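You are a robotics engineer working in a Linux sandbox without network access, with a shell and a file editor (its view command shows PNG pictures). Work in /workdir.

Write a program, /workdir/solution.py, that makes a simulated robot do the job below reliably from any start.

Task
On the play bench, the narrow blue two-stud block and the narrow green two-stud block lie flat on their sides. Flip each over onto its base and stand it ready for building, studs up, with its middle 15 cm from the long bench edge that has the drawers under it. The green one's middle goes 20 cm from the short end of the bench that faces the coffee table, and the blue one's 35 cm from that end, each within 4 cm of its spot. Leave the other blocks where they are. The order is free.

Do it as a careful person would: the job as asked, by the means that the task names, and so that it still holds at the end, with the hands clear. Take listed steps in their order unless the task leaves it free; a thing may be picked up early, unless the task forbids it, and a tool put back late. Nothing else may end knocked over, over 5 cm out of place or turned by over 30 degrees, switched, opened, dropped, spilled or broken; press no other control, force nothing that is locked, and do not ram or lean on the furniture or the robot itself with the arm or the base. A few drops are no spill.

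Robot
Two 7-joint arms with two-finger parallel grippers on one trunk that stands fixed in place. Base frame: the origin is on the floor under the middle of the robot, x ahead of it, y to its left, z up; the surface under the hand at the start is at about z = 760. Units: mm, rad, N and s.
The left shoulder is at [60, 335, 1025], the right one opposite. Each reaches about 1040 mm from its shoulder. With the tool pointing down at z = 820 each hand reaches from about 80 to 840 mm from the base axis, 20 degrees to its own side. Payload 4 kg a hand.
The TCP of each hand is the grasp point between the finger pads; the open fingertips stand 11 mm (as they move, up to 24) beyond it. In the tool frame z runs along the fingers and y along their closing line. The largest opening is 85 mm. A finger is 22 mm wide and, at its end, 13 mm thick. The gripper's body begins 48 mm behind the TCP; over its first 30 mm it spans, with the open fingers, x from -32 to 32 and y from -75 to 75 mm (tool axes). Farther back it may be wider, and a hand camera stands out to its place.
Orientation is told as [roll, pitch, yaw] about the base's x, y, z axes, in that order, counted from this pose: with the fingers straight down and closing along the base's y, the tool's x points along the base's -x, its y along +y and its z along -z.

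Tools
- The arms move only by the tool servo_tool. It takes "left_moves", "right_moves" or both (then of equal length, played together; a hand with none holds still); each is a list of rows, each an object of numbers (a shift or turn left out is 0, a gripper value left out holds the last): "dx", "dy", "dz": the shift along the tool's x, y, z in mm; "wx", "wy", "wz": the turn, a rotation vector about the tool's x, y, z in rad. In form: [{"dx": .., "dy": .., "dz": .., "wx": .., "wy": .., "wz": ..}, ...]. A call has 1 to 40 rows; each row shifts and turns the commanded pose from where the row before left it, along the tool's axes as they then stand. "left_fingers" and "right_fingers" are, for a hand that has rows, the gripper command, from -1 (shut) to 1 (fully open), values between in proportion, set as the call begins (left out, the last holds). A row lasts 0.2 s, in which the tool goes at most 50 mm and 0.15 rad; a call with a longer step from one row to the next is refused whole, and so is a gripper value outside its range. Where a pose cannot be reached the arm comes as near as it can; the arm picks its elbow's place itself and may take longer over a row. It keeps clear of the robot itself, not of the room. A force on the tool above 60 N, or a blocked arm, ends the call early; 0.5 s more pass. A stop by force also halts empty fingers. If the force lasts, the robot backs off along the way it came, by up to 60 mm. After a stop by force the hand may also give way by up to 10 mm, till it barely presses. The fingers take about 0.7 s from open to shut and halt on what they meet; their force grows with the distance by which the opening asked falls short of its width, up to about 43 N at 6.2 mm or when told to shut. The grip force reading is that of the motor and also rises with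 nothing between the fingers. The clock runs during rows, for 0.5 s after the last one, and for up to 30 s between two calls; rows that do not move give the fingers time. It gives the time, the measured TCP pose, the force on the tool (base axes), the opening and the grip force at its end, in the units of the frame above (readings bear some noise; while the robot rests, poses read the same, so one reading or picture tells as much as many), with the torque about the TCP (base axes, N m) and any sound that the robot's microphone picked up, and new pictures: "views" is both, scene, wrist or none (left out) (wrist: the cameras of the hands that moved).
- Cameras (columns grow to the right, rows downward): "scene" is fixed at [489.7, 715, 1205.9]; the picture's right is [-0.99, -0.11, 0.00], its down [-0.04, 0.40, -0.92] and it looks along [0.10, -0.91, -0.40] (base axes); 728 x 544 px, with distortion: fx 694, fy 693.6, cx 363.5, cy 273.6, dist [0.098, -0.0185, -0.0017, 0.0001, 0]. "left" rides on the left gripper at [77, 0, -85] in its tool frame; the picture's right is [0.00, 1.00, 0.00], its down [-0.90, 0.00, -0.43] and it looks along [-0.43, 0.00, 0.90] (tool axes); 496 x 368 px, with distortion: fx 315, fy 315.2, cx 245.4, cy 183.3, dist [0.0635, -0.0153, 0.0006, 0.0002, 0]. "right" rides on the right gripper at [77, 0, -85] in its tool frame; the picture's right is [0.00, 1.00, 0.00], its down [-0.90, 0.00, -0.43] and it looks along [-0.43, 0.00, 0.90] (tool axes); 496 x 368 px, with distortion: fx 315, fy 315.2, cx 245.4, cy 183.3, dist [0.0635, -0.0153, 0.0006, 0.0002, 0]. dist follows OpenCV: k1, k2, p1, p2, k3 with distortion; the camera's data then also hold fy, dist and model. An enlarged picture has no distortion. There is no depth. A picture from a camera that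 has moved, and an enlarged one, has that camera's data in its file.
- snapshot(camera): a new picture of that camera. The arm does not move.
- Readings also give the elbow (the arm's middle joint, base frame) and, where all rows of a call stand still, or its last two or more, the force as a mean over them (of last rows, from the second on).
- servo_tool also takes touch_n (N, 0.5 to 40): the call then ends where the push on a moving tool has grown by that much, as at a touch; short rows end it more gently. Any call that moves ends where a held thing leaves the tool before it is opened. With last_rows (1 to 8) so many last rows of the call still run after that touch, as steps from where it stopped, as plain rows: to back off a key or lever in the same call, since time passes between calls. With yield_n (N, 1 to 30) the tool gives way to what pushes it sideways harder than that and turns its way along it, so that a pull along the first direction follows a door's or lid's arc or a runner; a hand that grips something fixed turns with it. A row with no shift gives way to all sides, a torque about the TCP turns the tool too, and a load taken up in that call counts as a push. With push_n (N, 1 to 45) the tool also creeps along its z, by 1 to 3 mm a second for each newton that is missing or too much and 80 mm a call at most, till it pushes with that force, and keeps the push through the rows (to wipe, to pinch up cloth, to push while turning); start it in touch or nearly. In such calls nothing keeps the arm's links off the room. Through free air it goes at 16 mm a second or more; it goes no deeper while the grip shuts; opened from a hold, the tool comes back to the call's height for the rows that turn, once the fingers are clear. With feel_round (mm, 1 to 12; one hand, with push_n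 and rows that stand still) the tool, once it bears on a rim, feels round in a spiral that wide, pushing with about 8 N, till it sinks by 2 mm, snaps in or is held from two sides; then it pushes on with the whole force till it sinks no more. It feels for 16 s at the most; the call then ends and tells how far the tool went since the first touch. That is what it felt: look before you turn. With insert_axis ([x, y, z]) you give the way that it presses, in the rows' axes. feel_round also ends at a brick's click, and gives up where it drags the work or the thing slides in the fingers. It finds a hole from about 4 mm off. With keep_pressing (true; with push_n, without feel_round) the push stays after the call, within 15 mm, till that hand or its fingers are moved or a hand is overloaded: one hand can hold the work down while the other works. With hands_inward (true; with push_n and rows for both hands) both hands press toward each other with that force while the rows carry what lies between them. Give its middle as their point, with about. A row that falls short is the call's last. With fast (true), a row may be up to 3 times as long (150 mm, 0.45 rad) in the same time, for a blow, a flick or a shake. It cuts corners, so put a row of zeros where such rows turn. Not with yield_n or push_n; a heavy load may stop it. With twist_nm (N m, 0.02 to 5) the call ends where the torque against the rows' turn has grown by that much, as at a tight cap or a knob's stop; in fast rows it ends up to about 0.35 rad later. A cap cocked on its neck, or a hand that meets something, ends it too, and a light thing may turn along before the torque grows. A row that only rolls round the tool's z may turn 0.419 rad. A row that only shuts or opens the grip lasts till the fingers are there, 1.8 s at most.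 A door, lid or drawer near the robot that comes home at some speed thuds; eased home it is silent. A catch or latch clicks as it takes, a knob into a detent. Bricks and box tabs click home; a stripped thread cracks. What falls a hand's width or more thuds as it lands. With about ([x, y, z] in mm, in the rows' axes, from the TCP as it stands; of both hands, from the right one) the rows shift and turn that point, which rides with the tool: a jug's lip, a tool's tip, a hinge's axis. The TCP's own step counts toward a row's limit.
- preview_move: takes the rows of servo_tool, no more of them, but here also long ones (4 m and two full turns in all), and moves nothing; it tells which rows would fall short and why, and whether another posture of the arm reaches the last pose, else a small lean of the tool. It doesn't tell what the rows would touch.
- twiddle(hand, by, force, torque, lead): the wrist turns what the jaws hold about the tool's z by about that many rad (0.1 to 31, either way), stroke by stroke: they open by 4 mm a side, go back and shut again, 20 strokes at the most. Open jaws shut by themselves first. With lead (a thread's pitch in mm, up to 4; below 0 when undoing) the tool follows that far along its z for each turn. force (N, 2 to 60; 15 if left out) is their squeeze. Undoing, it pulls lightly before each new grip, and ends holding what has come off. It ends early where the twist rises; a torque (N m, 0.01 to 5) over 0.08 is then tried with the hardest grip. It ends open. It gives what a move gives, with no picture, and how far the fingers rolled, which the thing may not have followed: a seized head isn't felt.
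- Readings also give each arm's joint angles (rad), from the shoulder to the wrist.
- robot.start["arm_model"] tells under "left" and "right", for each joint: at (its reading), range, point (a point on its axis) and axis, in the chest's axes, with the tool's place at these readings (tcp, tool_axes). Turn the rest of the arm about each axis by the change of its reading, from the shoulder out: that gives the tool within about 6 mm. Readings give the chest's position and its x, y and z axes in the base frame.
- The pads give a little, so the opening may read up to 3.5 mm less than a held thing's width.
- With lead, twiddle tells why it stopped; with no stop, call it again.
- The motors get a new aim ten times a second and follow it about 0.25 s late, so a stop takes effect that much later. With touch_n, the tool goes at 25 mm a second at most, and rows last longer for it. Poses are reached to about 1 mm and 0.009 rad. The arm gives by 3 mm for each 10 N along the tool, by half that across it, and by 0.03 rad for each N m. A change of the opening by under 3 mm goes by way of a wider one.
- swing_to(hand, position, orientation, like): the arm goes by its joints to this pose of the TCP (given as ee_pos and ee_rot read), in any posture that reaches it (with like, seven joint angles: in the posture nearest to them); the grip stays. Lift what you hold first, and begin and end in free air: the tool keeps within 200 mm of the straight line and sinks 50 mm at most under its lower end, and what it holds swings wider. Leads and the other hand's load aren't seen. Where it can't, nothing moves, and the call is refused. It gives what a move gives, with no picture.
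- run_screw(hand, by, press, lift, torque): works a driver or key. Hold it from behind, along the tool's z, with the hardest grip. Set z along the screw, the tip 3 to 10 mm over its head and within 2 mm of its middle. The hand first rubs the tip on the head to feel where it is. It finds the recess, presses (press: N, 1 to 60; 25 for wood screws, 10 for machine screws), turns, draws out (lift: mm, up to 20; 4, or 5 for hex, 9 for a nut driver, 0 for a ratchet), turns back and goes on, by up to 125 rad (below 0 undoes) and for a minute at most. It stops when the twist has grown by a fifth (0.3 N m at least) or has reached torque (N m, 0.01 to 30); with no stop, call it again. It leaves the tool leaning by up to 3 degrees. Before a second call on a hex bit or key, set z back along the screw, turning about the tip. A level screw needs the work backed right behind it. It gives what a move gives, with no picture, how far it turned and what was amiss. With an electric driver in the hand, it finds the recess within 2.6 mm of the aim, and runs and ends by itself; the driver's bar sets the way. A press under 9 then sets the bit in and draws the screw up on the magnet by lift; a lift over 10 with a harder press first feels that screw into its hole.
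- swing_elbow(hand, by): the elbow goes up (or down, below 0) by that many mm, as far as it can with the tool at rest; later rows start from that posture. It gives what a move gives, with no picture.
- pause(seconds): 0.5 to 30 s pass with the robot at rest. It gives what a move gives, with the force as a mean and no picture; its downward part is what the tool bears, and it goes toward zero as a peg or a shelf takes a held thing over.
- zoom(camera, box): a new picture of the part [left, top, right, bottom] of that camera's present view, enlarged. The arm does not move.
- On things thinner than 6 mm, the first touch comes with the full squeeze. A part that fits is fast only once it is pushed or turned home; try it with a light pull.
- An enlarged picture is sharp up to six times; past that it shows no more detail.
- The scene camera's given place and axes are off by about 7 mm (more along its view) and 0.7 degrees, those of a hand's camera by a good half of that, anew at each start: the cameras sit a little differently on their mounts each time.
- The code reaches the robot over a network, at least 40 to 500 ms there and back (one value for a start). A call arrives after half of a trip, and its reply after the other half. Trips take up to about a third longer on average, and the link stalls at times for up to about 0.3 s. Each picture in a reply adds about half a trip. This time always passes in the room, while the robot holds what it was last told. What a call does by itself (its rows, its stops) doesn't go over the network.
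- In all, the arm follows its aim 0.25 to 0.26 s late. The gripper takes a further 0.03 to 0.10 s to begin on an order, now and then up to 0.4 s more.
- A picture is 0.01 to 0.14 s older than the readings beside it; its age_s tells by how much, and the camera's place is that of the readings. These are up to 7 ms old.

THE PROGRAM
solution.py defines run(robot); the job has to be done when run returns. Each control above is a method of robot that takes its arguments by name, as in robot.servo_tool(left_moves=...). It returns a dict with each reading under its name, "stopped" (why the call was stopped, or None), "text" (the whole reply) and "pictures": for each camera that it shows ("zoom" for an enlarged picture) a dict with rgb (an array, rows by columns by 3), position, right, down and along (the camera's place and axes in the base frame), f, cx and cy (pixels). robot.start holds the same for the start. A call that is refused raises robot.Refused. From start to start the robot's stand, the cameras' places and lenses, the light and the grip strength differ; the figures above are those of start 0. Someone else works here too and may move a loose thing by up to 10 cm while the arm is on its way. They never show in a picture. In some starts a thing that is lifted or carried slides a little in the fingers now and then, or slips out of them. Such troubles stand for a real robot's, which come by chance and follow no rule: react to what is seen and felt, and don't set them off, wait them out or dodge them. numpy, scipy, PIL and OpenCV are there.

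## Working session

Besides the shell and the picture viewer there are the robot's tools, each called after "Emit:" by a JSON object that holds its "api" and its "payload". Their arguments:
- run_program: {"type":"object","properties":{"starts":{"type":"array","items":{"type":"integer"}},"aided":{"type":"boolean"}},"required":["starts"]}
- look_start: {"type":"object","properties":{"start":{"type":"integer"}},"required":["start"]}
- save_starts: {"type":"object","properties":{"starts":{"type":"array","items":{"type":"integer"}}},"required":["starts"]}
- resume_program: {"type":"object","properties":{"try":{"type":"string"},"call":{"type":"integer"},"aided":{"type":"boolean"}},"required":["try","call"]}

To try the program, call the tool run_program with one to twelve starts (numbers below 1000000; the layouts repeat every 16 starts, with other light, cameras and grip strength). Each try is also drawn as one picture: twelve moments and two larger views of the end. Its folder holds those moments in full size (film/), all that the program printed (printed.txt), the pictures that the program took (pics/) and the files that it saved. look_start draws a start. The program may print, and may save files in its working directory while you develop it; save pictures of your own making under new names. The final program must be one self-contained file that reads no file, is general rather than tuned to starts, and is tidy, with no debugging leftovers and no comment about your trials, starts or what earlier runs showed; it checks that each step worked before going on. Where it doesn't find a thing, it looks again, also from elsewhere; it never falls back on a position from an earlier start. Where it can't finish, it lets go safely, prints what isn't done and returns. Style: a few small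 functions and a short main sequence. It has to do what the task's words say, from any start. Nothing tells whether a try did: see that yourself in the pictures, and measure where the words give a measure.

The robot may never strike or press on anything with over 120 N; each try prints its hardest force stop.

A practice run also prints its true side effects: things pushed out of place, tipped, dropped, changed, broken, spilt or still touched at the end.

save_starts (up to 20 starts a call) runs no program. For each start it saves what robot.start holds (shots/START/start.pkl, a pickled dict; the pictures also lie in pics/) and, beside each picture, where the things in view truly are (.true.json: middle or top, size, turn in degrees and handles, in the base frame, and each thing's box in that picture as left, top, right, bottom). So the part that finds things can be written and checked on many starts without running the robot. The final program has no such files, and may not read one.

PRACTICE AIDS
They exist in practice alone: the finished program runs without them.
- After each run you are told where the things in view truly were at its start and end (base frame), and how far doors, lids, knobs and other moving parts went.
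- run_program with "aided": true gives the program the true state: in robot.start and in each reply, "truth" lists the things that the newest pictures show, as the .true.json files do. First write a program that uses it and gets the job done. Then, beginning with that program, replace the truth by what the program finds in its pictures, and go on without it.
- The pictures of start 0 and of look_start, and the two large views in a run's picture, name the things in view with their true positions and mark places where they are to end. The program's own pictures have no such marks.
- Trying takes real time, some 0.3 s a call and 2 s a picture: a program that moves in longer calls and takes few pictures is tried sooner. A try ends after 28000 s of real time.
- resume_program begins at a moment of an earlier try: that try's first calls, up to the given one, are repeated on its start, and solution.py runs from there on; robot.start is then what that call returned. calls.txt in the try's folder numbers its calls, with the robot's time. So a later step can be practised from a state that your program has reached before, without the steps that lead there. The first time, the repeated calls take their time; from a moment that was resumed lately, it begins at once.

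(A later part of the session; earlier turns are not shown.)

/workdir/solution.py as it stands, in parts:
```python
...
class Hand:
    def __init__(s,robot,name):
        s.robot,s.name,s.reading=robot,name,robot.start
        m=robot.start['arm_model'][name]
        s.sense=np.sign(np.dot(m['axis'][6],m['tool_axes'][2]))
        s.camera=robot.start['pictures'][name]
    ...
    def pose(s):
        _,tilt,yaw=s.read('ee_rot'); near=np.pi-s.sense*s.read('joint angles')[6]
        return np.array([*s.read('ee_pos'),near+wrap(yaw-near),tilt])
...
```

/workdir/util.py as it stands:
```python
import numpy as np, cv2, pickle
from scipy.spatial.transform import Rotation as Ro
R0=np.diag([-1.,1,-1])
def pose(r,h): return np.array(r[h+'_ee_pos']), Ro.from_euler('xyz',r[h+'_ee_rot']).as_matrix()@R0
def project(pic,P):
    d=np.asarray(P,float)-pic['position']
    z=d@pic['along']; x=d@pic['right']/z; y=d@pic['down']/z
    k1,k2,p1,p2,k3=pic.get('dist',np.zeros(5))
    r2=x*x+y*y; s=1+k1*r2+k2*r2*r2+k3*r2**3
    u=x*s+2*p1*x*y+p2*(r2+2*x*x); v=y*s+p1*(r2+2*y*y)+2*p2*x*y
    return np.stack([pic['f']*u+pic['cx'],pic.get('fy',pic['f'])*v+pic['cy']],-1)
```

```bash
cd /workdir; cat > vis.py <<'EOF'
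import numpy as np, cv2
from scipy.optimize import minimize
from scipy.spatial.transform import Rotation
from util import project
BENCH_Z=760.
def turn(yaw,tilt=0.,roll=0.): return Rotation.from_euler('xyz',[roll,tilt,yaw]).as_matrix()
def masks(rgb,colour):
    r,g,b=np.moveaxis(cv2.GaussianBlur(rgb.astype('f4'),(0,0),0.8),2,0)
    own,rest=(b,np.maximum(r,g)) if colour=='blue' else (g,np.maximum(r,b))
    block=(own>1.15*rest+4)
    wood=(r>1.25*b+6)&(r>0.85*g)
    return block,wood
EOF
python -c "
from util import *
from vis import *
rows=[]
for s in (0,1,8,9,12):
    log=pickle.load(open(f'runs/003_start{s}/log.pkl','rb'))
    d=pickle.load(open(f'shots/{s}/start.pkl','rb'))
    row=[]
    for r in [log[0],log[2],log[3],log[5],{'pictures':{'l':d['pictures']['left']}}]:
        im=list(r['pictures'].values())[0]['rgb']
        b,w=masks(im,'blue'); g,_=masks(im,'green')
        o=np.zeros_like(im); o[w]=(0,120,200); o[b]=(255,0,0); o[g]=(0,255,0)
        row.append(cv2.resize(o,None,fx=.8,fy=.8,interpolation=cv2.INTER_AREA))
    rows.append(np.hstack(row))
cv2.imwrite('pics/masks.png',np.vstack(rows))
"
```

```text
(no output)
```

View /workdir/pics/masks.png

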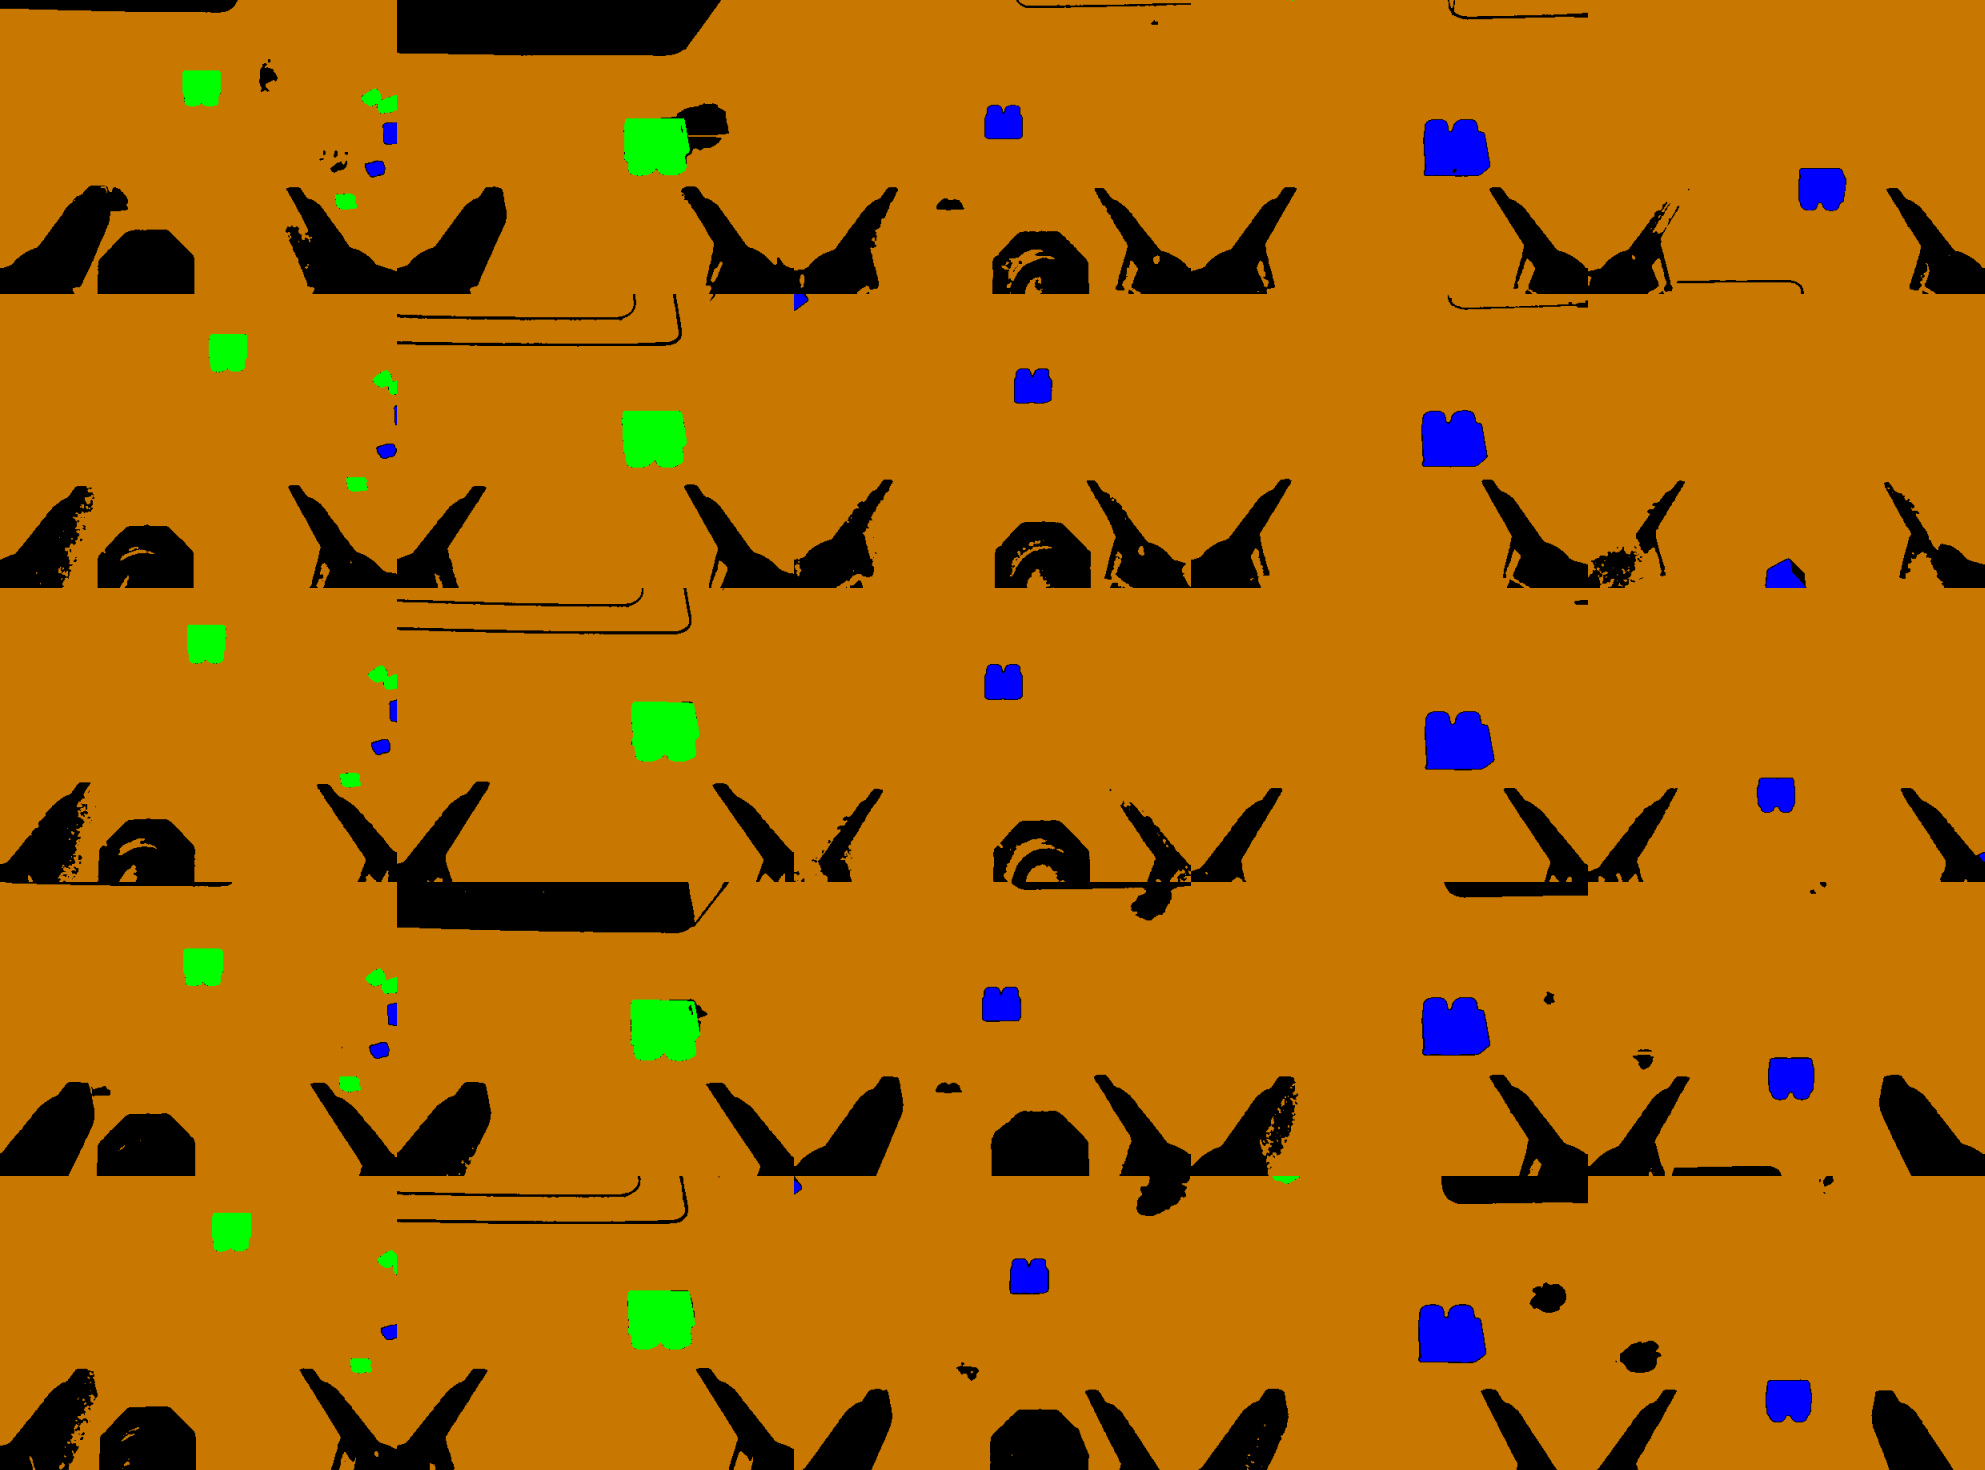

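```bash
cd /workdir; cat > vis.py <<'EOF'
import cv2
import numpy as np
from scipy.optimize import minimize
from scipy.spatial.transform import Rotation
from util import project
BENCH_Z=760.
QUARTER=np.pi/2
RESTS={'base':(29,0,0),'side':(16.5,QUARTER,0),'end':(33,QUARTER,QUARTER),'studs':(29,np.pi,0)}
def make_parts(top=9,r=13.5,r2=9,sh=5,pw=2.6):
    a=np.linspace(0,2*np.pi,16,endpoint=False)
    k=(abs(np.cos(a))**pw+abs(np.sin(a))**pw)**(-1/pw)
    body=np.array([[x,y,z] for x in (-16.5,16.5) for y in (-33,33) for z in (-29,top)])
    stud=np.array([[q*kk*np.cos(t),q*kk*np.sin(t),z] for q,z in ((r,top),(r,29-sh),(r2,29)) for t,kk in zip(a,k)])
    return [body,stud+[0,16.5,0],stud-[0,16.5,0]]
PARTS=make_parts()
def axes(pose): return Rotation.from_euler('ZYZ',pose[3:]).as_matrix()
def blobs(picture,colour):
    r,g,b=cv2.split(cv2.GaussianBlur(picture['rgb'].astype(np.float32),(0,0),0.8))
    own,rest=(b,np.maximum(r,g)) if colour=='blue' else (g,np.maximum(r,b))
    mask=(own>1.15*rest+4).astype(np.uint8)
    out=[]
    for c in cv2.findContours(mask,cv2.RETR_EXTERNAL,cv2.CHAIN_APPROX_SIMPLE)[0]:
        if cv2.contourArea(c)>300: out.append(cv2.drawContours(np.zeros_like(mask),[c],0,1,-1))
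    return out
def outline(picture,pose):
    mask=np.zeros(picture['rgb'].shape[:2],np.uint8); R=axes(pose)
    for part in PARTS:
        px=np.round(16*project(picture,pose[:3]+part@R.T)).astype(np.int32)
        cv2.fillConvexPoly(mask,cv2.convexHull(px),1,shift=4)
    return mask
def overlap(views,pose):
    s=[]
    for p,b in views:
        m=outline(p,pose); s.append(np.count_nonzero(m&b)/np.count_nonzero(m|b))
    return np.mean(s)
def refine(views,pose,free):
    steps=np.diag([4,4,4,.15,.15,0])[free]
    res=minimize(lambda v:-overlap(views,pose+v@steps),np.zeros(len(free)),method='Nelder-Mead',
      options={'initial_simplex':np.eye(len(free)+1,len(free)),'xatol':.05,'fatol':1e-3})
    return -res.fun,pose+res.x@steps
def below(picture,blob,z):
    v,u=np.argwhere(blob).mean(0)
    ray=picture['along']+((u-picture['cx'])*picture['right']+(v-picture['cy'])*picture['down'])/picture['f']
    return picture['position']+ray*(z-picture['position'][2])/ray[2]
def fit_all(views):
    out={}
    for name,(h,tilt,spin) in RESTS.items():
        c=np.mean([below(p,b,BENCH_Z+h) for p,b in views],0)
        starts=[np.array([*c,yaw,tilt,spin]) for yaw in np.radians(range(0,360,20))]
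        for s in starts: s[:2]+=5*axes(s)[:2,2]
        starts.sort(key=lambda s:-overlap(views,s))
        out[name]=max((refine(views,s,[0,1,3]) for s in starts[:3]),key=lambda t:t[0])
    return out
def find_bench(picture):
    shade=np.log(cv2.GaussianBlur(picture['rgb'][...,1].astype(np.float32),(0,0),1)+10)
    centre=np.array([*picture['position'][:2],BENCH_Z]); out=np.arange(0,320,2.); best=(0,)
    for yaw in np.radians(np.arange(-12,12.1,.5)):
        R=axes([0,0,0,yaw,0,0]); inward=R.T[:2]; found=[]
        for n,t in (inward,inward[::-1]):
            px=project(picture,centre-out[:,None,None]*n+np.arange(-60,160,3)[:,None]*t).astype(np.float32)
            s=cv2.remap(shade,px,None,cv2.INTER_LINEAR,borderMode=cv2.BORDER_REPLICATE)
            step=np.clip(s[:-2]-s[2:],0,.4).mean(1)
            found.append((step.max(),out[step.argmax()+1],np.sort(step[abs(np.arange(len(step))-step.argmax())>5])[-1]))
        f=np.array(found)
        if f[:,0].sum()>best[0]: best=(f[:,0].sum(),centre-f[:,1]@inward,np.degrees(yaw),f[:,0],f[:,2])
    return best
EOF
cat > t1.py <<'EOF'
from util import *
import vis,time
from vis import *
np.set_printoptions(precision=2,suppress=True,linewidth=200)
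data=[]
for s in (0,1,4,8,9,11,12,13):
    log=pickle.load(open(f'runs/003_start{s}/log.pkl','rb'))
    P=[list(r['pictures'].values())[0] for r in log]
    T=[t for t in log[0]['truth'] if t['name']=='two-stud block']
    print(s,'bench',find_bench(P[0])[1:],'true',np.array(T[0]['centre'][:2])-[164,560])
    for col,ids,t in (('green',(1,2),T[1]),('blue',(4,5),T[0])):
        for sel in (ids,ids[:1],ids[1:],(ids[0]-1,)):
            views=[(P[i],max(blobs(P[i],col),key=np.sum)) for i in sel]
            t0=time.time(); f=fit_all(views)
            print('  ',col,sel,{k:round(float(v[0]),3) for k,v in f.items()},f['side'][1][:2]-t['centre'][:2],np.degrees(f['side'][1][3]).round(1),round(time.time()-t0,2))
            if sel==ids: data.append((views,f['side'][1]))
pickle.dump(data,open('fitdata.pkl','wb'))
EOF
python t1.py | head -45
```

```text
0 bench (array([ 504.62, -347.63,  760.  ]), np.float64(0.5), array([0.37, 0.32]), array([0.17, 0.09])) true [ 500. -350.]
   green (1, 2) {'base': 0.691, 'side': 0.914, 'end': 0.676, 'studs': 0.633} [0.26 0.76] 180.0 0.68
   green (1,) {'base': 0.65, 'side': 0.932, 'end': 0.723, 'studs': 0.66} [ 0.31 -0.23] 180.4 0.39
   green (2,) {'base': 0.795, 'side': 0.912, 'end': 0.831, 'studs': 0.771} [-0.51  2.21] 178.6 0.38
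   green (0,) {'base': 0.726, 'side': 0.961, 'end': 0.746, 'studs': 0.731} [-1.7   1.61] 179.9 0.39
   blue (4, 5) {'base': 0.685, 'side': 0.875, 'end': 0.669, 'studs': 0.648} [ 2.51 -2.19] -0.1 0.69
   blue (4,) {'base': 0.667, 'side': 0.883, 'end': 0.72, 'studs': 0.671} [ 2.78 -4.12] 0.4 0.38
   blue (5,) {'base': 0.78, 'side': 0.874, 'end': 0.79, 'studs': 0.756} [ 2.43 -0.44] -1.9 0.33
   blue (3,) {'base': 0.683, 'side': 0.911, 'end': 0.686, 'studs': 0.689} [-0.32 -3.45] 0.3 0.41
1 bench (array([ 550.9, -393.5,  760. ]), np.float64(0.0), array([0.31, 0.33]), array([0.17, 0.09])) true [ 550. -400.]
   green (1, 2) {'base': 0.704, 'side': 0.927, 'end': 0.707, 'studs': 0.662} [1.05 3.34] 179.9 0.74
   green (1,) {'base': 0.651, 'side': 0.938, 'end': 0.709, 'studs': 0.666} [0.91 4.91] 181.0 0.45
   green (2,) {'base': 0.791, 'side': 0.928, 'end': 0.828, 'studs': 0.771} [0.09 2.96] 179.7 0.47
   green (0,) {'base': 0.761, 'side': 0.931, 'end': 0.836, 'studs': 0.756} [0.4  5.91] 179.9 0.43
   blue (4, 5) {'base': 0.682, 'side': 0.849, 'end': 0.668, 'studs': 0.645} [ 5.47 -0.95] 358.4 0.74
   blue (4,) {'base': 0.672, 'side': 0.848, 'end': 0.734, 'studs': 0.67} [ 4.81 -2.66] 1.7 0.42
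   blue (5,) {'base': 0.783, 'side': 0.862, 'end': 0.788, 'studs': 0.753} [5.46 2.22] -3.2 0.36
   blue (3,) {'base': 0.744, 'side': 0.822, 'end': 0.782, 'studs': 0.727} [ 5.6 -3. ] -1.0 0.42
4 bench (array([ 549.92, -404.54,  760.  ]), np.float64(0.5), array([0.31, 0.33]), array([0.17, 0.09])) true [ 550. -400.]
   green (1, 2) {'base': 0.695, 'side': 0.922, 'end': 0.698, 'studs': 0.663} [-1.51 -0.8 ] 179.6 0.79
   green (1,) {'base': 0.633, 'side': 0.956, 'end': 0.695, 'studs': 0.659} [-1.11  0.73] 180.1 0.36
   green (2,) {'base': 0.775, 'side': 0.944, 'end': 0.815, 'studs': 0.768} [-1.92 -3.06] 180.4 0.36
   green (0,) {'base': 0.761, 'side': 0.959, 'end': 0.821, 'studs': 0.763} [ 0.31 -1.46] 180.3 0.38
   blue (4, 5) {'base': 0.689, 'side': 0.908, 'end': 0.683, 'studs': 0.646} [0.79 4.59] -0.2 0.65
   blue (4,) {'base': 0.663, 'side': 0.917, 'end': 0.723, 'studs': 0.676} [1.34 6.05] -0.3 0.39
   blue (5,) {'base': 0.783, 'side': 0.906, 'end': 0.79, 'studs': 0.768} [0.12 4.34] 0.2 0.39
   blue (3,) {'base': 0.735, 'side': 0.889, 'end': 0.757, 'studs': 0.73} [0.58 3.89] -0.0 0.42
8 bench (array([ 548.49, -356.37,  760.  ]), np.float64(-0.5), array([0.34, 0.32]), array([0.14, 0.08])) true [ 550. -350.]
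   green (1, 2) {'base': 0.683, 'side': 0.858, 'end': 0.699, 'studs': 0.672} [ 1.59 -1.55] 178.3 0.8
   green (1,) {'base': 0.632, 'side': 0.94, 'end': 0.693, 'studs': 0.656} [2.6  0.37] 180.1 0.41
   green (2,) {'base': 0.772, 'side': 0.936, 'end': 0.816, 'studs': 0.769} [ 0.94 -6.75] 178.1 0.52
   green (0,) {'base': 0.765, 'side': 0.951, 'end': 0.808, 'studs': 0.768} [ 5.38 -4.13] 181.5 0.55
   blue (4, 5) {'base': 0.691, 'side': 0.889, 'end': 0.698, 'studs': 0.657} [-0.2  -3.15] 359.6 0.94
   blue (4,) {'base': 0.659, 'side': 0.934, 'end': 0.716, 'studs': 0.677} [0.17 0.17] 0.4 0.43
   blue (5,) {'base': 0.771, 'side': 0.921, 'end': 0.789, 'studs': 0.774} [-0.36 -5.07] 0.1 0.35
   blue (3,) {'base': 0.722, 'side': 0.903, 'end': 0.772, 'studs': 0.72} [ 1.67 -3.12] -0.3 0.39
9 bench (array([ 494.02, -351.8 ,  760.  ]), np.float64(-0.5), array([0.39, 0.33]), array([0.17, 0.1 ])) true [ 500. -350.]
   green (1, 2) {'base': 0.672, 'side': 0.836, 'end': 0.696, 'studs': 0.678} [-0.94 -0.33] 179.3 0.62
   green (1,) {'base': 0.626, 'side': 0.921, 'end': 0.691, 'studs': 0.66} [0.38 4.11] 180.2 0.36
   green (2,) {'base': 0.758, 'side': 0.938, 'end': 0.808, 'studs': 0.764} [-2.39 -4.32] 180.2 0.36
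   green (0,) {'base': 0.722, 'side': 0.953, 'end': 0.696, 'studs': 0.728} [ 3.04 -1.22] 180.3 0.41
   blue (4, 5) {'base': 0.688, 'side': 0.903, 'end': 0.683, 'studs': 0.655} [ 0.69 -0.64] -0.1 0.72
   blue (4,) {'base': 0.658, 'side': 0.917, 'end': 0.712, 'studs': 0.673} [ 0.31 -1.1 ] 1.3 0.47
   blue (5,) {'base': 0.777, 'side': 0.9, 'end': 0.794, 'studs': 0.766} [ 1.68 -1.02] -0.6 0.44
   blue (3,) {'base': 0.685, 'side': 0.928, 'end': 0.683, 'studs': 0.695} [1.86 0.03] -0.8 0.44
```

```bash
cd /workdir; cat > t2.py <<'EOF'
from util import *
import vis
from vis import *
np.set_printoptions(precision=2,suppress=True,linewidth=200)
data=pickle.load(open('fitdata.pkl','rb'))
def ev(show=False,**k):
    vis.PARTS=make_parts(**k); S=[]
    for views,pose in data:
        o=[refine([v],refine([v],pose,[0,1,2,3])[1],[0,1,2,3]) for v in views]
        S.append([x[0] for x in o])
        if show: print([(round(x[0],3),x[1][:3]) for x in o])
    S=np.array(S); return S[::2].mean().round(4),S[1::2].mean().round(4)
print(ev(True))
for k in (dict(top=7),dict(top=11),dict(top=13),dict(r=12.5),dict(r=14.5),dict(r2=7),dict(r2=11),dict(pw=2),dict(sh=3)): print(k,ev(**k))
EOF
python t2.py
```

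```text
[(np.float64(0.949), array([ 726.81, -239.78,  773.29])), (np.float64(0.96), array([ 731.31, -241.07,  765.16]))]
[(np.float64(0.945), array([665.18, 210.75, 759.07])), (np.float64(0.939), array([671.7 , 204.2 , 762.22]))]
[(np.float64(0.947), array([ 777.01, -285.19,  775.  ])), (np.float64(0.955), array([ 780.09, -288.63,  768.64]))]
[(np.float64(0.943), array([718.63, 162.41, 759.31])), (np.float64(0.94), array([726.07, 155.77, 759.72]))]
[(np.float64(0.959), array([ 774.7 , -290.57,  778.91])), (np.float64(0.944), array([ 774.15, -293.15,  776.98]))]
[(np.float64(0.937), array([714.71, 166.47, 771.75])), (np.float64(0.935), array([718.05, 161.23, 766.23]))]
[(np.float64(0.943), array([ 778.27, -241.26,  782.44])), (np.float64(0.94), array([ 775.92, -246.32,  777.52]))]
[(np.float64(0.945), array([713.84, 210.54, 773.92])), (np.float64(0.937), array([715.51, 204.06, 771.28]))]
[(np.float64(0.948), array([ 725.65, -237.36,  781.8 ])), (np.float64(0.947), array([ 721.74, -242.76,  781.7 ]))]
[(np.float64(0.949), array([664.08, 210.5 , 769.43])), (np.float64(0.932), array([669.59, 206.38, 767.68]))]
[(np.float64(0.945), array([ 778.09, -237.54,  770.02])), (np.float64(0.954), array([ 781.9 , -241.71,  766.78]))]
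[(np.float64(0.945), array([714.83, 209.79, 767.07])), (np.float64(0.928), array([718.39, 202.15, 767.38]))]
[(np.float64(0.946), array([ 776.58, -288.04,  779.89])), (np.float64(0.947), array([ 777.01, -291.07,  775.43]))]
[(np.float64(0.951), array([705.38, 165.13, 768.54])), (np.float64(0.941), array([708.97, 159.94, 763.82]))]
[(np.float64(0.956), array([ 776.32, -231.92,  765.37])), (np.float64(0.95), array([ 781.51, -238.08,  764.26]))]
[(np.float64(0.934), array([719.71, 211.24, 770.74])), (np.float64(0.929), array([723.36, 204.29, 767.24]))]
(np.float64(0.9493), np.float64(0.9393))
{'top': 7} (np.float64(0.9457), np.float64(0.9364))
{'top': 11} (np.float64(0.9503), np.float64(0.9384))
{'top': 13} (np.float64(0.9468), np.float64(0.9351))
{'r': 12.5} (np.float64(0.9351), np.float64(0.9317))
{'r': 14.5} (np.float64(0.9578), np.float64(0.939))
{'r2': 7} (np.float64(0.945), np.float64(0.9307))
{'r2': 11} (np.float64(0.955), np.float64(0.9479))
{'pw': 2} (np.float64(0.9416), np.float64(0.9325))
{'sh': 3} (np.float64(0.9545), np.float64(0.9413))
```

```bash
cd /workdir; cat > core.py <<'EOF'
"""Stand the green and the blue two-stud block, studs up, on their spots on the play bench.

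A pose is [x, y, z, yaw, tilt, spin]: a place in mm and ZYZ Euler angles. A block's z axis runs
toward its studs, a hand's from the fingers to the wrist. Both tilt about the hand's closing line.
"""
import itertools

import cv2
import numpy as np
from scipy.optimize import minimize
from scipy.spatial.transform import Rotation

QUARTER = np.pi / 2
BENCH_Z = 760.0
SPOTS = {"green": (150, 200), "blue": (150, 350)}  # from the drawer edge, from the short end
SPOT_TOLERANCE = 25
MOVES_PER_PASS = 6

# The ways a block can rest: height of its middle, tilt, spin.
RESTS = {"base": (29, 0, 0), "side": (16.5, QUARTER, 0),
         "end": (33, QUARTER, QUARTER), "studs": (29, np.pi, 0)}
BODY = np.array(list(itertools.product((-16.5, 16.5), (-33, 33), (-29, 9))))
STUD = np.array([[r * np.cos(a), r * np.sin(a), z] for r, z in ((14.5, 9), (14.5, 24), (11, 29))
                 for a in np.radians(range(0, 360, 30))])
BLOCK_PARTS = (BODY, STUD + [0, 16.5, 0], STUD - [0, 16.5, 0])
GOOD_MATCH = 0.8

TOOL_AXES = np.diag([-1.0, 1.0, -1.0])
CAMERA, CAMERA_ALONG = np.array([-77, 0, 85]), np.array([0.43, 0, -0.9])
WRIST = np.array([0, 0, 310])
HAND_OUTLINE = np.array([[x, side * y, z] for side in (-1, 0, 1) for x, y, z in (
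    (0, 56, -15), (0, 75, 20), (-32, 75, 50), (32, 75, 50), (55, 20, 82), (-90, 20, 81))])
STEEP, SHALLOW = np.radians(53), np.radians(37)  # tilts of a flip: camera above, camera below
REACH = 720  # shoulder to wrist
TRAVEL_Z = BENCH_Z + 180
APPROACH, LIFT = 85, 35
OPEN, SHUT = 1.0, -1.0


# ---------------------------------------------------------------- geometry

def axes(pose):
    return Rotation.from_euler("ZYZ", pose[3:]).as_matrix()


def place(pose, points):
    return pose[:3] + points @ axes(pose).T


def backed(pose, distance):
    return np.array([*place(pose, np.array([0, 0, distance])), *pose[3:]])


def raised(pose, z):
    return np.array([*pose[:2], max(pose[2], z), *pose[3:]])


def hand_for(hand, block, target):
    """The pose to which a hand goes when its block goes to the target."""
    offset = (hand[:3] - block[:3]) @ axes(block)
    return np.array([*place(target, offset), *(hand + target - block)[3:]])


def apart(a, b):
    return np.linalg.norm(a[..., :2] - b[..., :2], axis=-1)


# ---------------------------------------------------------------- seeing

def project(picture, points):
    seen = points - picture["position"]
    depth = np.maximum(seen @ picture["along"], 10)
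    x, y = seen @ picture["right"] / depth, seen @ picture["down"] / depth
    r2 = np.minimum(x * x + y * y, 2)
    bulge = 1 + picture["dist"][0] * r2 + picture["dist"][1] * r2 * r2
    return np.stack([picture["cx"] + picture["f"] * x * bulge,
                     picture["cy"] + picture["fy"] * y * bulge], -1)


def point_at(picture, u, v, z):
    ray = picture["along"] + ((u - picture["cx"]) * picture["right"]
                              + (v - picture["cy"]) * picture["down"]) / picture["f"]
    return picture["position"] + ray * (z - picture["position"][2]) / ray[2]


def find_bench(picture):
    """The pose of the bench's near right corner (x inward, y along the drawer edge), or None."""
    shade = np.log(cv2.GaussianBlur(picture["rgb"][..., 1].astype(np.float32), (0, 0), 1) + 10)
    middle = np.array([*picture["position"][:2], BENCH_Z])
    outward, lengthwise = np.arange(0, 320, 2), np.arange(-60, 160, 3)

    def edge(inward, along):
        grid = middle - outward[:, None, None] * inward + lengthwise[:, None] * along
        samples = cv2.remap(shade, project(picture, grid).astype(np.float32), None,
                            cv2.INTER_LINEAR, borderMode=cv2.BORDER_REPLICATE)
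        drop = np.clip(samples[:-2] - samples[2:], 0, 0.4).mean(1)
        return drop.max(), outward[drop.argmax() + 1]

    def corner(yaw):
        x, y, _ = axes([0, 0, 0, yaw, 0, 0]).T
        (front, depth), (end, width) = edge(x, y), edge(y, x)
        return front * end, min(front, end), np.array([*(middle - depth * x - width * y), yaw, 0, 0])

    _, weakest, pose = max(map(corner, np.radians(np.arange(-15, 15.1, 0.5))), key=lambda c: c[0])
    return pose if weakest > 0.2 else None


def patches(picture, colour):
    """A mask for each patch of that colour."""
    red, green, blue = cv2.split(cv2.GaussianBlur(picture["rgb"].astype(np.float32), (0, 0), 0.8))
    own, other = (blue, green) if colour == "blue" else (green, blue)
    mask = (own > 1.15 * np.maximum(red, other) + 4).astype(np.uint8)
    contours, _ = cv2.findContours(mask, cv2.RETR_EXTERNAL, cv2.CHAIN_APPROX_SIMPLE)
    return [cv2.drawContours(np.zeros_like(mask), [contour], 0, 1, cv2.FILLED)
            for contour in contours if cv2.contourArea(contour) > 400]


def match(picture, patch, block):
    """How well a block in that pose covers the patch, from 0 to 1."""
    drawn = np.zeros_like(patch)
    for part in BLOCK_PARTS:
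        pixels = np.round(16 * project(picture, place(block, part))).astype(np.int32)
        cv2.fillConvexPoly(drawn, cv2.convexHull(pixels), 1, shift=4)
    return np.count_nonzero(drawn & patch) / np.count_nonzero(drawn | patch)


def refine(picture, patch, block, free=(0, 1, 3)):
    """The best (match, pose) near a block's pose, changing only the free entries."""
    steps = np.diag([6, 6, 6, 0.15, 0.15, 0])[list(free)]
    best = minimize(lambda v: -match(picture, patch, block + v @ steps), np.zeros(len(free)),
                    method="Nelder-Mead", options={"xatol": 0.03, "fatol": 1e-3,
                    "initial_simplex": np.eye(len(free) + 1, len(free))})
    return -best.fun, block + best.x @ steps


def fit(picture, patch, rest):
    """The best (match, pose) of a block that rests that way."""
    height, tilt, spin = RESTS[rest]
    middle = point_at(picture, *np.argwhere(patch).mean(0)[::-1], BENCH_Z + height)
    guesses = [np.array([*middle, yaw, tilt, spin]) for yaw in np.radians(range(0, 360, 20))]
    guesses = [backed(guess, 5 * np.sin(tilt)) for guess in guesses]
    guesses.sort(key=lambda guess: -match(picture, patch, guess))
    return max((refine(picture, patch, guess) for guess in guesses[:3]), key=lambda f: f[0])


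def patch_at(picture, colour, pose):
    """The patch of that colour which lies nearest to a place, or None."""
    pixel = project(picture, pose[:3])[::-1]
    return min(patches(picture, colour), default=None,
               key=lambda patch: np.linalg.norm(np.argwhere(patch).mean(0) - pixel))


# ---------------------------------------------------------------- moving

class Hand:
    def __init__(self, robot, name):
        model = robot.start["arm_model"][name]
        self.robot, self.name, self.reading = robot, name, robot.start
        self.shoulder = np.add(model["point"][1], robot.start["chest position"])
        self.roll_sense = np.sign(np.dot(model["axis"][6], model["tool_axes"][2]))
        self.side = np.sign(self.shoulder[1])
        self.aim_at_reading()

    def read(self, what):
        return self.reading[f"{self.name}_{what}"]

    def pose(self):
        """The measured pose; its yaw runs from 0 to 2 pi over the range of the last joint."""
        _, tilt, yaw = self.read("ee_rot")
        near = np.pi - self.roll_sense * self.read("joint angles")[6]
        yaw += 2 * np.pi * np.round((near - yaw) / (2 * np.pi))
        return np.array([*self.read("ee_pos"), yaw, tilt, 0])

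    def aim_at_reading(self):
        self.aim = self.pose()
        self.aim_axes = Rotation.from_euler("xyz", self.read("ee_rot")).as_matrix() @ TOOL_AXES

    def rows(self, path, step, turn):
        last, last_axes, rows = self.aim, self.aim_axes, []
        for goal in path:
            way = goal - last
            count = np.ceil(max(np.linalg.norm(way[:3]) / step, np.linalg.norm(way[3:]) / turn, 1))
            for pose in np.linspace(last, goal, int(count) + 1)[1:]:
                pose_axes = axes(pose) @ TOOL_AXES
                row = [*(pose - last)[:3] @ last_axes,
                       *Rotation.from_matrix(last_axes.T @ pose_axes).as_rotvec()]
                rows.append(dict(zip(("dx", "dy", "dz", "wx", "wy", "wz"), map(float, row))))
                last, last_axes = pose, pose_axes
        return rows

    def reaches(self, path):
        try:
            reply = self.robot.preview_move(**{f"{self.name}_moves": self.rows(path, 500, 0.8)})
        except self.robot.Refused:
            return False
        return "short" not in reply["text"]

    def move(self, path, step=40, **options):
        """Go through the poses; tell whether the hand arrived without a stop."""
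        rows = self.rows(path, step, 0.13) + [{"dx": 0.0}]
        for first in range(0, len(rows), 40):
            self.reading = self.robot.servo_tool(
                **{f"{self.name}_moves": rows[first:first + 40]}, **options)
            if self.reading["stopped"]:
                break
        miss = np.abs(self.pose() - path[-1])
        if self.reading["stopped"] or miss[:3].max() > 5 or miss[3:].max() > 0.04:
            self.aim_at_reading()
            return False
        self.aim, self.aim_axes = path[-1], axes(path[-1]) @ TOOL_AXES
        return True

    def way_to(self, pose):
        return [raised(self.aim, TRAVEL_Z), raised(pose, TRAVEL_Z), pose]

    def grip(self, fingers):
        self.reading = self.robot.servo_tool(
            **{f"{self.name}_moves": [{"dx": 0.0}], f"{self.name}_fingers": fingers})

    def holds(self):
        return 25 < self.read("finger_gap") < 72

    def picture(self):
        return self.robot.snapshot(camera=self.name)["pictures"][self.name]

    def look_at(self, point, distance, tilt):
        """A picture with the point in its middle, taken with the wrist toward the robot."""
        pose = np.array([*point[:3], np.pi, tilt, 0])
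        pose[:3] = place(pose, -CAMERA - distance * CAMERA_ALONG)
        self.move(self.way_to(pose))
        return self.picture()

    def park(self):
        pose = np.array([520, 400 * self.side, BENCH_Z + 300, np.pi, 0.4, 0])
        if np.abs(pose - self.aim).max() > 5:
            self.move(self.way_to(pose))


# ---------------------------------------------------------------- planning

def grasp_on(block, target, tilt):
    """A hand pose on the block's body that keeps the fingertips off the bench in both rests."""
    height = 31 if block[5] else 27
    offset = np.array([0, 0, -10.0])
    for pose in (block, target):
        offset = offset + axes(pose)[2] * max(0, BENCH_Z + height - place(pose, offset)[2])
    return np.array([*place(block, offset), block[3], tilt, 0])


def options(block, spot, stopover):
    """Every (penalty, block, grasp, target) that gets the block a step further.

    An upright block goes to its spot; any other is flipped by a quarter turn or, if that can't be
    reached, laid down at the stopover with its studs toward the robot.
    """
    for yaw, tilt in ((block[3], block[4]), (block[3] + np.pi, -block[4])):
        start = np.array([*block[:3], yaw % (2 * np.pi), tilt, block[5]])
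        steps = [(tilt, lean, 20 * abs(tilt)) for lean in (-0.5, -0.25, 0, 0.25, 0.5)]
        if tilt > 0:
            steps.append((tilt - QUARTER, STEEP, 0))
        if tilt < 0:
            steps.append((tilt + QUARTER, -SHALLOW, 1))
        for (new_tilt, lean, penalty), new_yaw in itertools.product(
                steps, np.radians(range(0, 361, 30))):
            target = np.array([*(stopover if new_tilt else spot)[:3], new_yaw, new_tilt, block[5]])
            target[2] += BENCH_Z - place(target, BODY)[:, 2].min()
            if not new_tilt or axes(target)[0, 2] < -0.4:
                yield penalty, start, grasp_on(start, target, lean), target


def awkwardness(hand, pose, obstacles):
    """Grows with the arm's stretch, the wrist's twist and the hand's nearness to obstacles."""
    stretch = np.linalg.norm(place(pose, WRIST) - hand.shoulder)
    points = place(pose, HAND_OUTLINE)
    points = points[points[:, 2] < BENCH_Z + 90]
    crowded = any(apart(points, obstacle).min() < 60 for obstacle in obstacles)
    return np.inf if stretch > REACH or crowded else stretch / 100 + (pose[3] - np.pi) ** 2 / 3


def carry_path(grasp, block, target):
    put = hand_for(grasp, block, target)
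    over = raised(put, put[2] + LIFT)
    return [raised(grasp, over[2]), np.array([*over[:3], *grasp[3:]]), over]


def choose(hand, block, spot, stopover, obstacles):
    """The easiest (block, grasp, target) that the arm can follow from end to end, or None."""
    ranked = []
    for penalty, start, grasp, target in options(block, spot, stopover):
        put = hand_for(grasp, start, target)
        cost = penalty + sum(awkwardness(hand, pose, obstacles) for pose in (grasp, put))
        if cost < np.inf:
            ranked.append((cost + abs(put[3] - grasp[3]) / 2, start, grasp, target, put))
    for _, start, grasp, target, put in sorted(ranked, key=lambda plan: plan[0])[:25]:
        if hand.reaches(hand.way_to(backed(grasp, APPROACH)) + [grasp]
                        + carry_path(grasp, start, target) + [put, backed(put, APPROACH)]):
            return start, grasp, target
    return None


# ---------------------------------------------------------------- handling

def pick(hand, colour, block, grasp):
    """Look once more from close by, go in by touch and grip. Gives the block's pose, or None."""
    if not hand.move(hand.way_to(backed(grasp, APPROACH))):
        return None
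    picture = hand.picture()
    patch = patch_at(picture, colour, block)
    if patch is None:
        return None
    score, seen = refine(picture, patch, block)
    if score < GOOD_MATCH or apart(seen, block) > 20 or abs(seen[3] - block[3]) > 0.2:
        return None
    grasp = hand_for(grasp, block, seen)
    if hand.move([backed(grasp, APPROACH - 25)]) and hand.move([grasp], step=5, touch_n=5):
        hand.grip(SHUT)
        if hand.holds():
            return seen
    return None


def put_down(hand, colour, block, target):
    """Carry the block low over the bench, see how it sits in the fingers and lower it by touch."""
    grasp = hand.aim
    if hand.move(carry_path(grasp, block, target), step=25) and hand.holds():
        picture = hand.picture()
        expected = hand_for(block, grasp, hand.pose())
        expected[3:] = target[3:]
        patch = patch_at(picture, colour, expected)
        if patch is not None:
            score, held = refine(picture, patch, expected, free=(0, 1, 2, 4))
            if score > GOOD_MATCH:
                level = hand_for(hand.aim, held, target)
                level[4] = np.clip(level[4], -SHALLOW - 0.2, STEEP + 0.2)
                hand.move([raised(level, level[2] + 20)], step=10)
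    if hand.holds():
        hand.move([np.array([*hand.aim[:2], BENCH_Z + 15, *hand.aim[3:]])], step=2, touch_n=3)


def let_go(hand):
    hand.grip(OPEN)
    hand.move([backed(hand.aim, APPROACH)], step=20)


class Job:
    def __init__(self, robot):
        self.hands = [Hand(robot, "right"), Hand(robot, "left")]
        self.bench, self.known = None, {}

    def use(self, hand):
        for other in self.hands:
            if other is not hand:
                other.park()
        return hand

    def hands_by_nearness(self, point):
        return sorted(self.hands, key=lambda hand: apart(hand.shoulder, point))

    def overviews(self):
        """Pictures of the bench from high above, from one place after another."""
        for x, y in ((620, -230), (620, 230), (700, -130), (700, 130), (560, -350), (650, 450)):
            point = np.array([x, y, BENCH_Z])
            yield self.use(self.hands_by_nearness(point)[0]).look_at(point, 470, 0.44)

    def search(self, colour):
        """Places on the bench where something like the block shows in an overview."""
        for picture in self.overviews():
            for patch in patches(picture, colour):
                score, block = max((fit(picture, patch, rest) for rest in RESTS),
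                                   key=lambda f: f[0])
                on_bench = ((block[:3] - self.bench[:3]) @ axes(self.bench))[:2].min() > 0
                if on_bench and score > GOOD_MATCH - 0.05:
                    yield block

    def inspect(self, colour, near):
        """The block's pose from a slanted and an overhead look near a place, or None."""
        hand = self.use(self.hands_by_nearness(near)[0])
        scores = np.zeros(len(RESTS))
        for tilt in (0.95, 0.45):
            picture = hand.look_at([*near[:2], BENCH_Z + 20], 310, tilt)
            patch = patch_at(picture, colour, near)
            if patch is None:
                return None
            fits = [fit(picture, patch, rest) for rest in RESTS]
            scores += [score / 2 for score, _ in fits]
            near = fits[scores.argmax()][1]
        return near if scores.max() > GOOD_MATCH else None

    def locate(self, colour):
        last = [self.known[colour]] if colour in self.known else []
        for near in itertools.chain(last, self.search(colour)):
            block = self.inspect(colour, near)
            if block is not None:
                self.known[colour] = block
                return block
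        return None

    def advance(self, colour, block, spot):
        """Pick the block and set it down a step nearer to standing on its spot."""
        obstacles = [pose for other, pose in self.known.items() if other != colour]
        along = ((block[:3] - self.bench[:3]) @ axes(self.bench))[1]
        stopover = place(self.bench, np.array([110, max(along, 110), 0]))
        for hand in self.hands_by_nearness(block):
            plan = choose(self.use(hand), block, spot, stopover, obstacles)
            if plan:
                block, grasp, target = plan
                block = pick(hand, colour, block, grasp)
                if block is not None:
                    put_down(hand, colour, block, target)
                    self.known[colour] = hand.pose()
                let_go(hand)
                return True
        return False

    def stand(self, colour):
        """Work on a block till it is seen upright on its spot. Gives what is amiss, or None."""
        spot = place(self.bench, np.array([*SPOTS[colour], 0]))
        for moves in range(MOVES_PER_PASS + 1):
            block = self.locate(colour)
            if block is None:
                return "was not found on the bench"
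            if block[4] == 0 and apart(block, spot) < SPOT_TOLERANCE:
                return None
            if moves < MOVES_PER_PASS and not self.advance(colour, block, spot):
                return "is not on its spot and can't be gripped where it is"
        return "does not stand on its spot"


def run(robot):
    job = Job(robot)
    job.bench = next((b for b in map(find_bench, job.overviews()) if b is not None), None)
    if job.bench is None:
        print("Not done: the bench's corner was not found, so neither block was moved.")
        return
    for _ in range(2):  # the second pass checks the first and mends what has changed since
        amiss = {colour: job.stand(colour) for colour in SPOTS}
    for hand in job.hands:
        hand.park()
    for colour, trouble in amiss.items():
        print(f"Not done: the {colour} block {trouble}." if trouble
              else f"The {colour} block stands on its spot.")
EOF
cat > dev.py <<'EOF'


# ======== development wrapper
import pickle, functools
np.set_printoptions(precision=2, suppress=True, linewidth=200)
LOG = []
def _f(p):
    return None if p is None else '[%.1f %.1f %.1f | %.1f %.1f %.0f]' % (*p[:3], *np.degrees(p[3:]))
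def _truth(r):
    return [(t['centre'], t['yaw'], t['tilt']) for t in r.get('truth', []) if t['name'] == 'two-stud block']
def _log(*a):
    LOG.append(' '.join(str(x) for x in a))
_move = Hand.move
def move(self, path, step=40, **o):
    ok = _move(self, path, step, **o)
    r = self.reading
    _log('  move', self.name, r['time_s'], _f(path[-1]), 'miss', (self.pose() - path[-1])[:5] * [1, 1, 1, 57, 57], ok, r['stopped'] or '', 'F', self.read('wrist_force'), 'gap', self.read('finger_gap'), 'j', self.read('joint angles')[3:], {k: v for k, v in r.items() if 'sound' in k or 'heard' in k} or '')
    return ok
Hand.move = move
_grip = Hand.grip
def grip(self, f):
    _grip(self, f); _log('  grip', f, self.read('finger_gap'), self.read('finger_force'), self.read('wrist_force'), self.reading['stopped'], _f(self.pose()))
Hand.grip = grip
def picture(self):
    r = self.robot.snapshot(camera=self.name); _log('  pic', r.get('time_s'), _truth(r)); return r['pictures'][self.name]
Hand.picture = picture
_reaches = Hand.reaches
def reaches(self, path):
    ok = _reaches(self, path)
    if not ok:
        try: why = self.robot.preview_move(**{f"{self.name}_moves": self.rows(path, 500, 0.8)})['text'][:170]
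        except Exception as e: why = repr(e)
        _log('  unreachable', _f(path[3]), _f(path[-2]), why)
    return ok
Hand.reaches = reaches
_fit, _refine, _choose, _inspect, _bench = fit, refine, choose, Job.inspect, find_bench
_depth = [0]
def fit(p, m, rest):
    _depth[0] += 1; s, b = _fit(p, m, rest); _depth[0] -= 1
    _log('    fit', rest, round(s, 3), _f(b)); return s, b
def refine(p, m, b, **k):
    s, o = _refine(p, m, b, **k)
    if not _depth[0]: _log('  REFINE', k, round(s, 3), _f(b), '->', _f(o))
    return s, o
def choose(*a):
    p = _choose(*a); _log('PLAN', a[0].name, p and [_f(x) for x in p]); return p
def inspect(self, c, n):
    b = _inspect(self, c, n); _log('SEEN', c, _f(b)); return b
Job.inspect = inspect
def find_bench(p):
    b = _bench(p); _log('BENCH', _f(b)); return b
_run = run
def run(robot):
    try: _run(robot)
    finally: open('log.txt', 'w').write('\n'.join(LOG) + '\n')
EOF
cat core.py dev.py > solution.py
```

```text
(no output)
```

Emit:
{"api": "run_program", "payload": {"starts": [0,1], "aided": true}}

```text
start 0: the program ran to its end; ended at 175 s after 76 calls; force stops 0; side effects: none; picture: runs/004_start0/film.png
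truly, at the start (base frame, mm): two-stud block middle [664.0, 210.0, 776.0], turned -90.0 degrees; two-stud block middle [726.0, -240.0, 776.0], turned -90.0 degrees; eight-stud block middle [833.0, 310.0, 789.0], turned -47.0 degrees; right bench drawer middle [723.0, 25.0, 632.0], slid to 0.0 (shut 0.0, open 360.0)
truly, at the end (base frame, mm): two-stud block middle [651.0, 6.0, 789.0], turned 180.0 degrees; two-stud block middle [645.0, -156.0, 789.0], turned 150.0 degrees; eight-stud block middle [833.0, 310.0, 789.0], turned -47.0 degrees
truly, parts that move: right bench drawer slides from 0 (shut) to 360 (open) mm: 0 at the start, 0 to 0 on the way, 0 at the end
The green block stands on its spot.
The blue block stands on its spot.

start 1: the program ran to its end; ended at 272 s after 228 calls; force stops 0; side effects: none; picture: runs/004_start1/film.png
truly, at the start (base frame, mm): two-stud block middle [714.0, 160.0, 776.0], turned -90.0 degrees; two-stud block middle [776.0, -290.0, 776.0], turned -90.0 degrees
truly, at the end (base frame, mm): two-stud block middle [678.0, -55.0, 776.0], turned 145.0 degrees; two-stud block middle [693.0, -198.0, 789.0], turned 149.0 degrees; eight-stud block middle [883.0, 260.0, 789.0], turned -47.0 degrees; bench tub middle [1110.0, -105.0, 831.0], turned 0.0 degrees
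truly, parts that move: right bench drawer slides from 0 (shut) to 360 (open) mm: 0 at the start, 0 to 0 on the way, 0 at the end
The green block stands on its spot.
Not done: the blue block is not on its spot and can't be gripped where it is.
```

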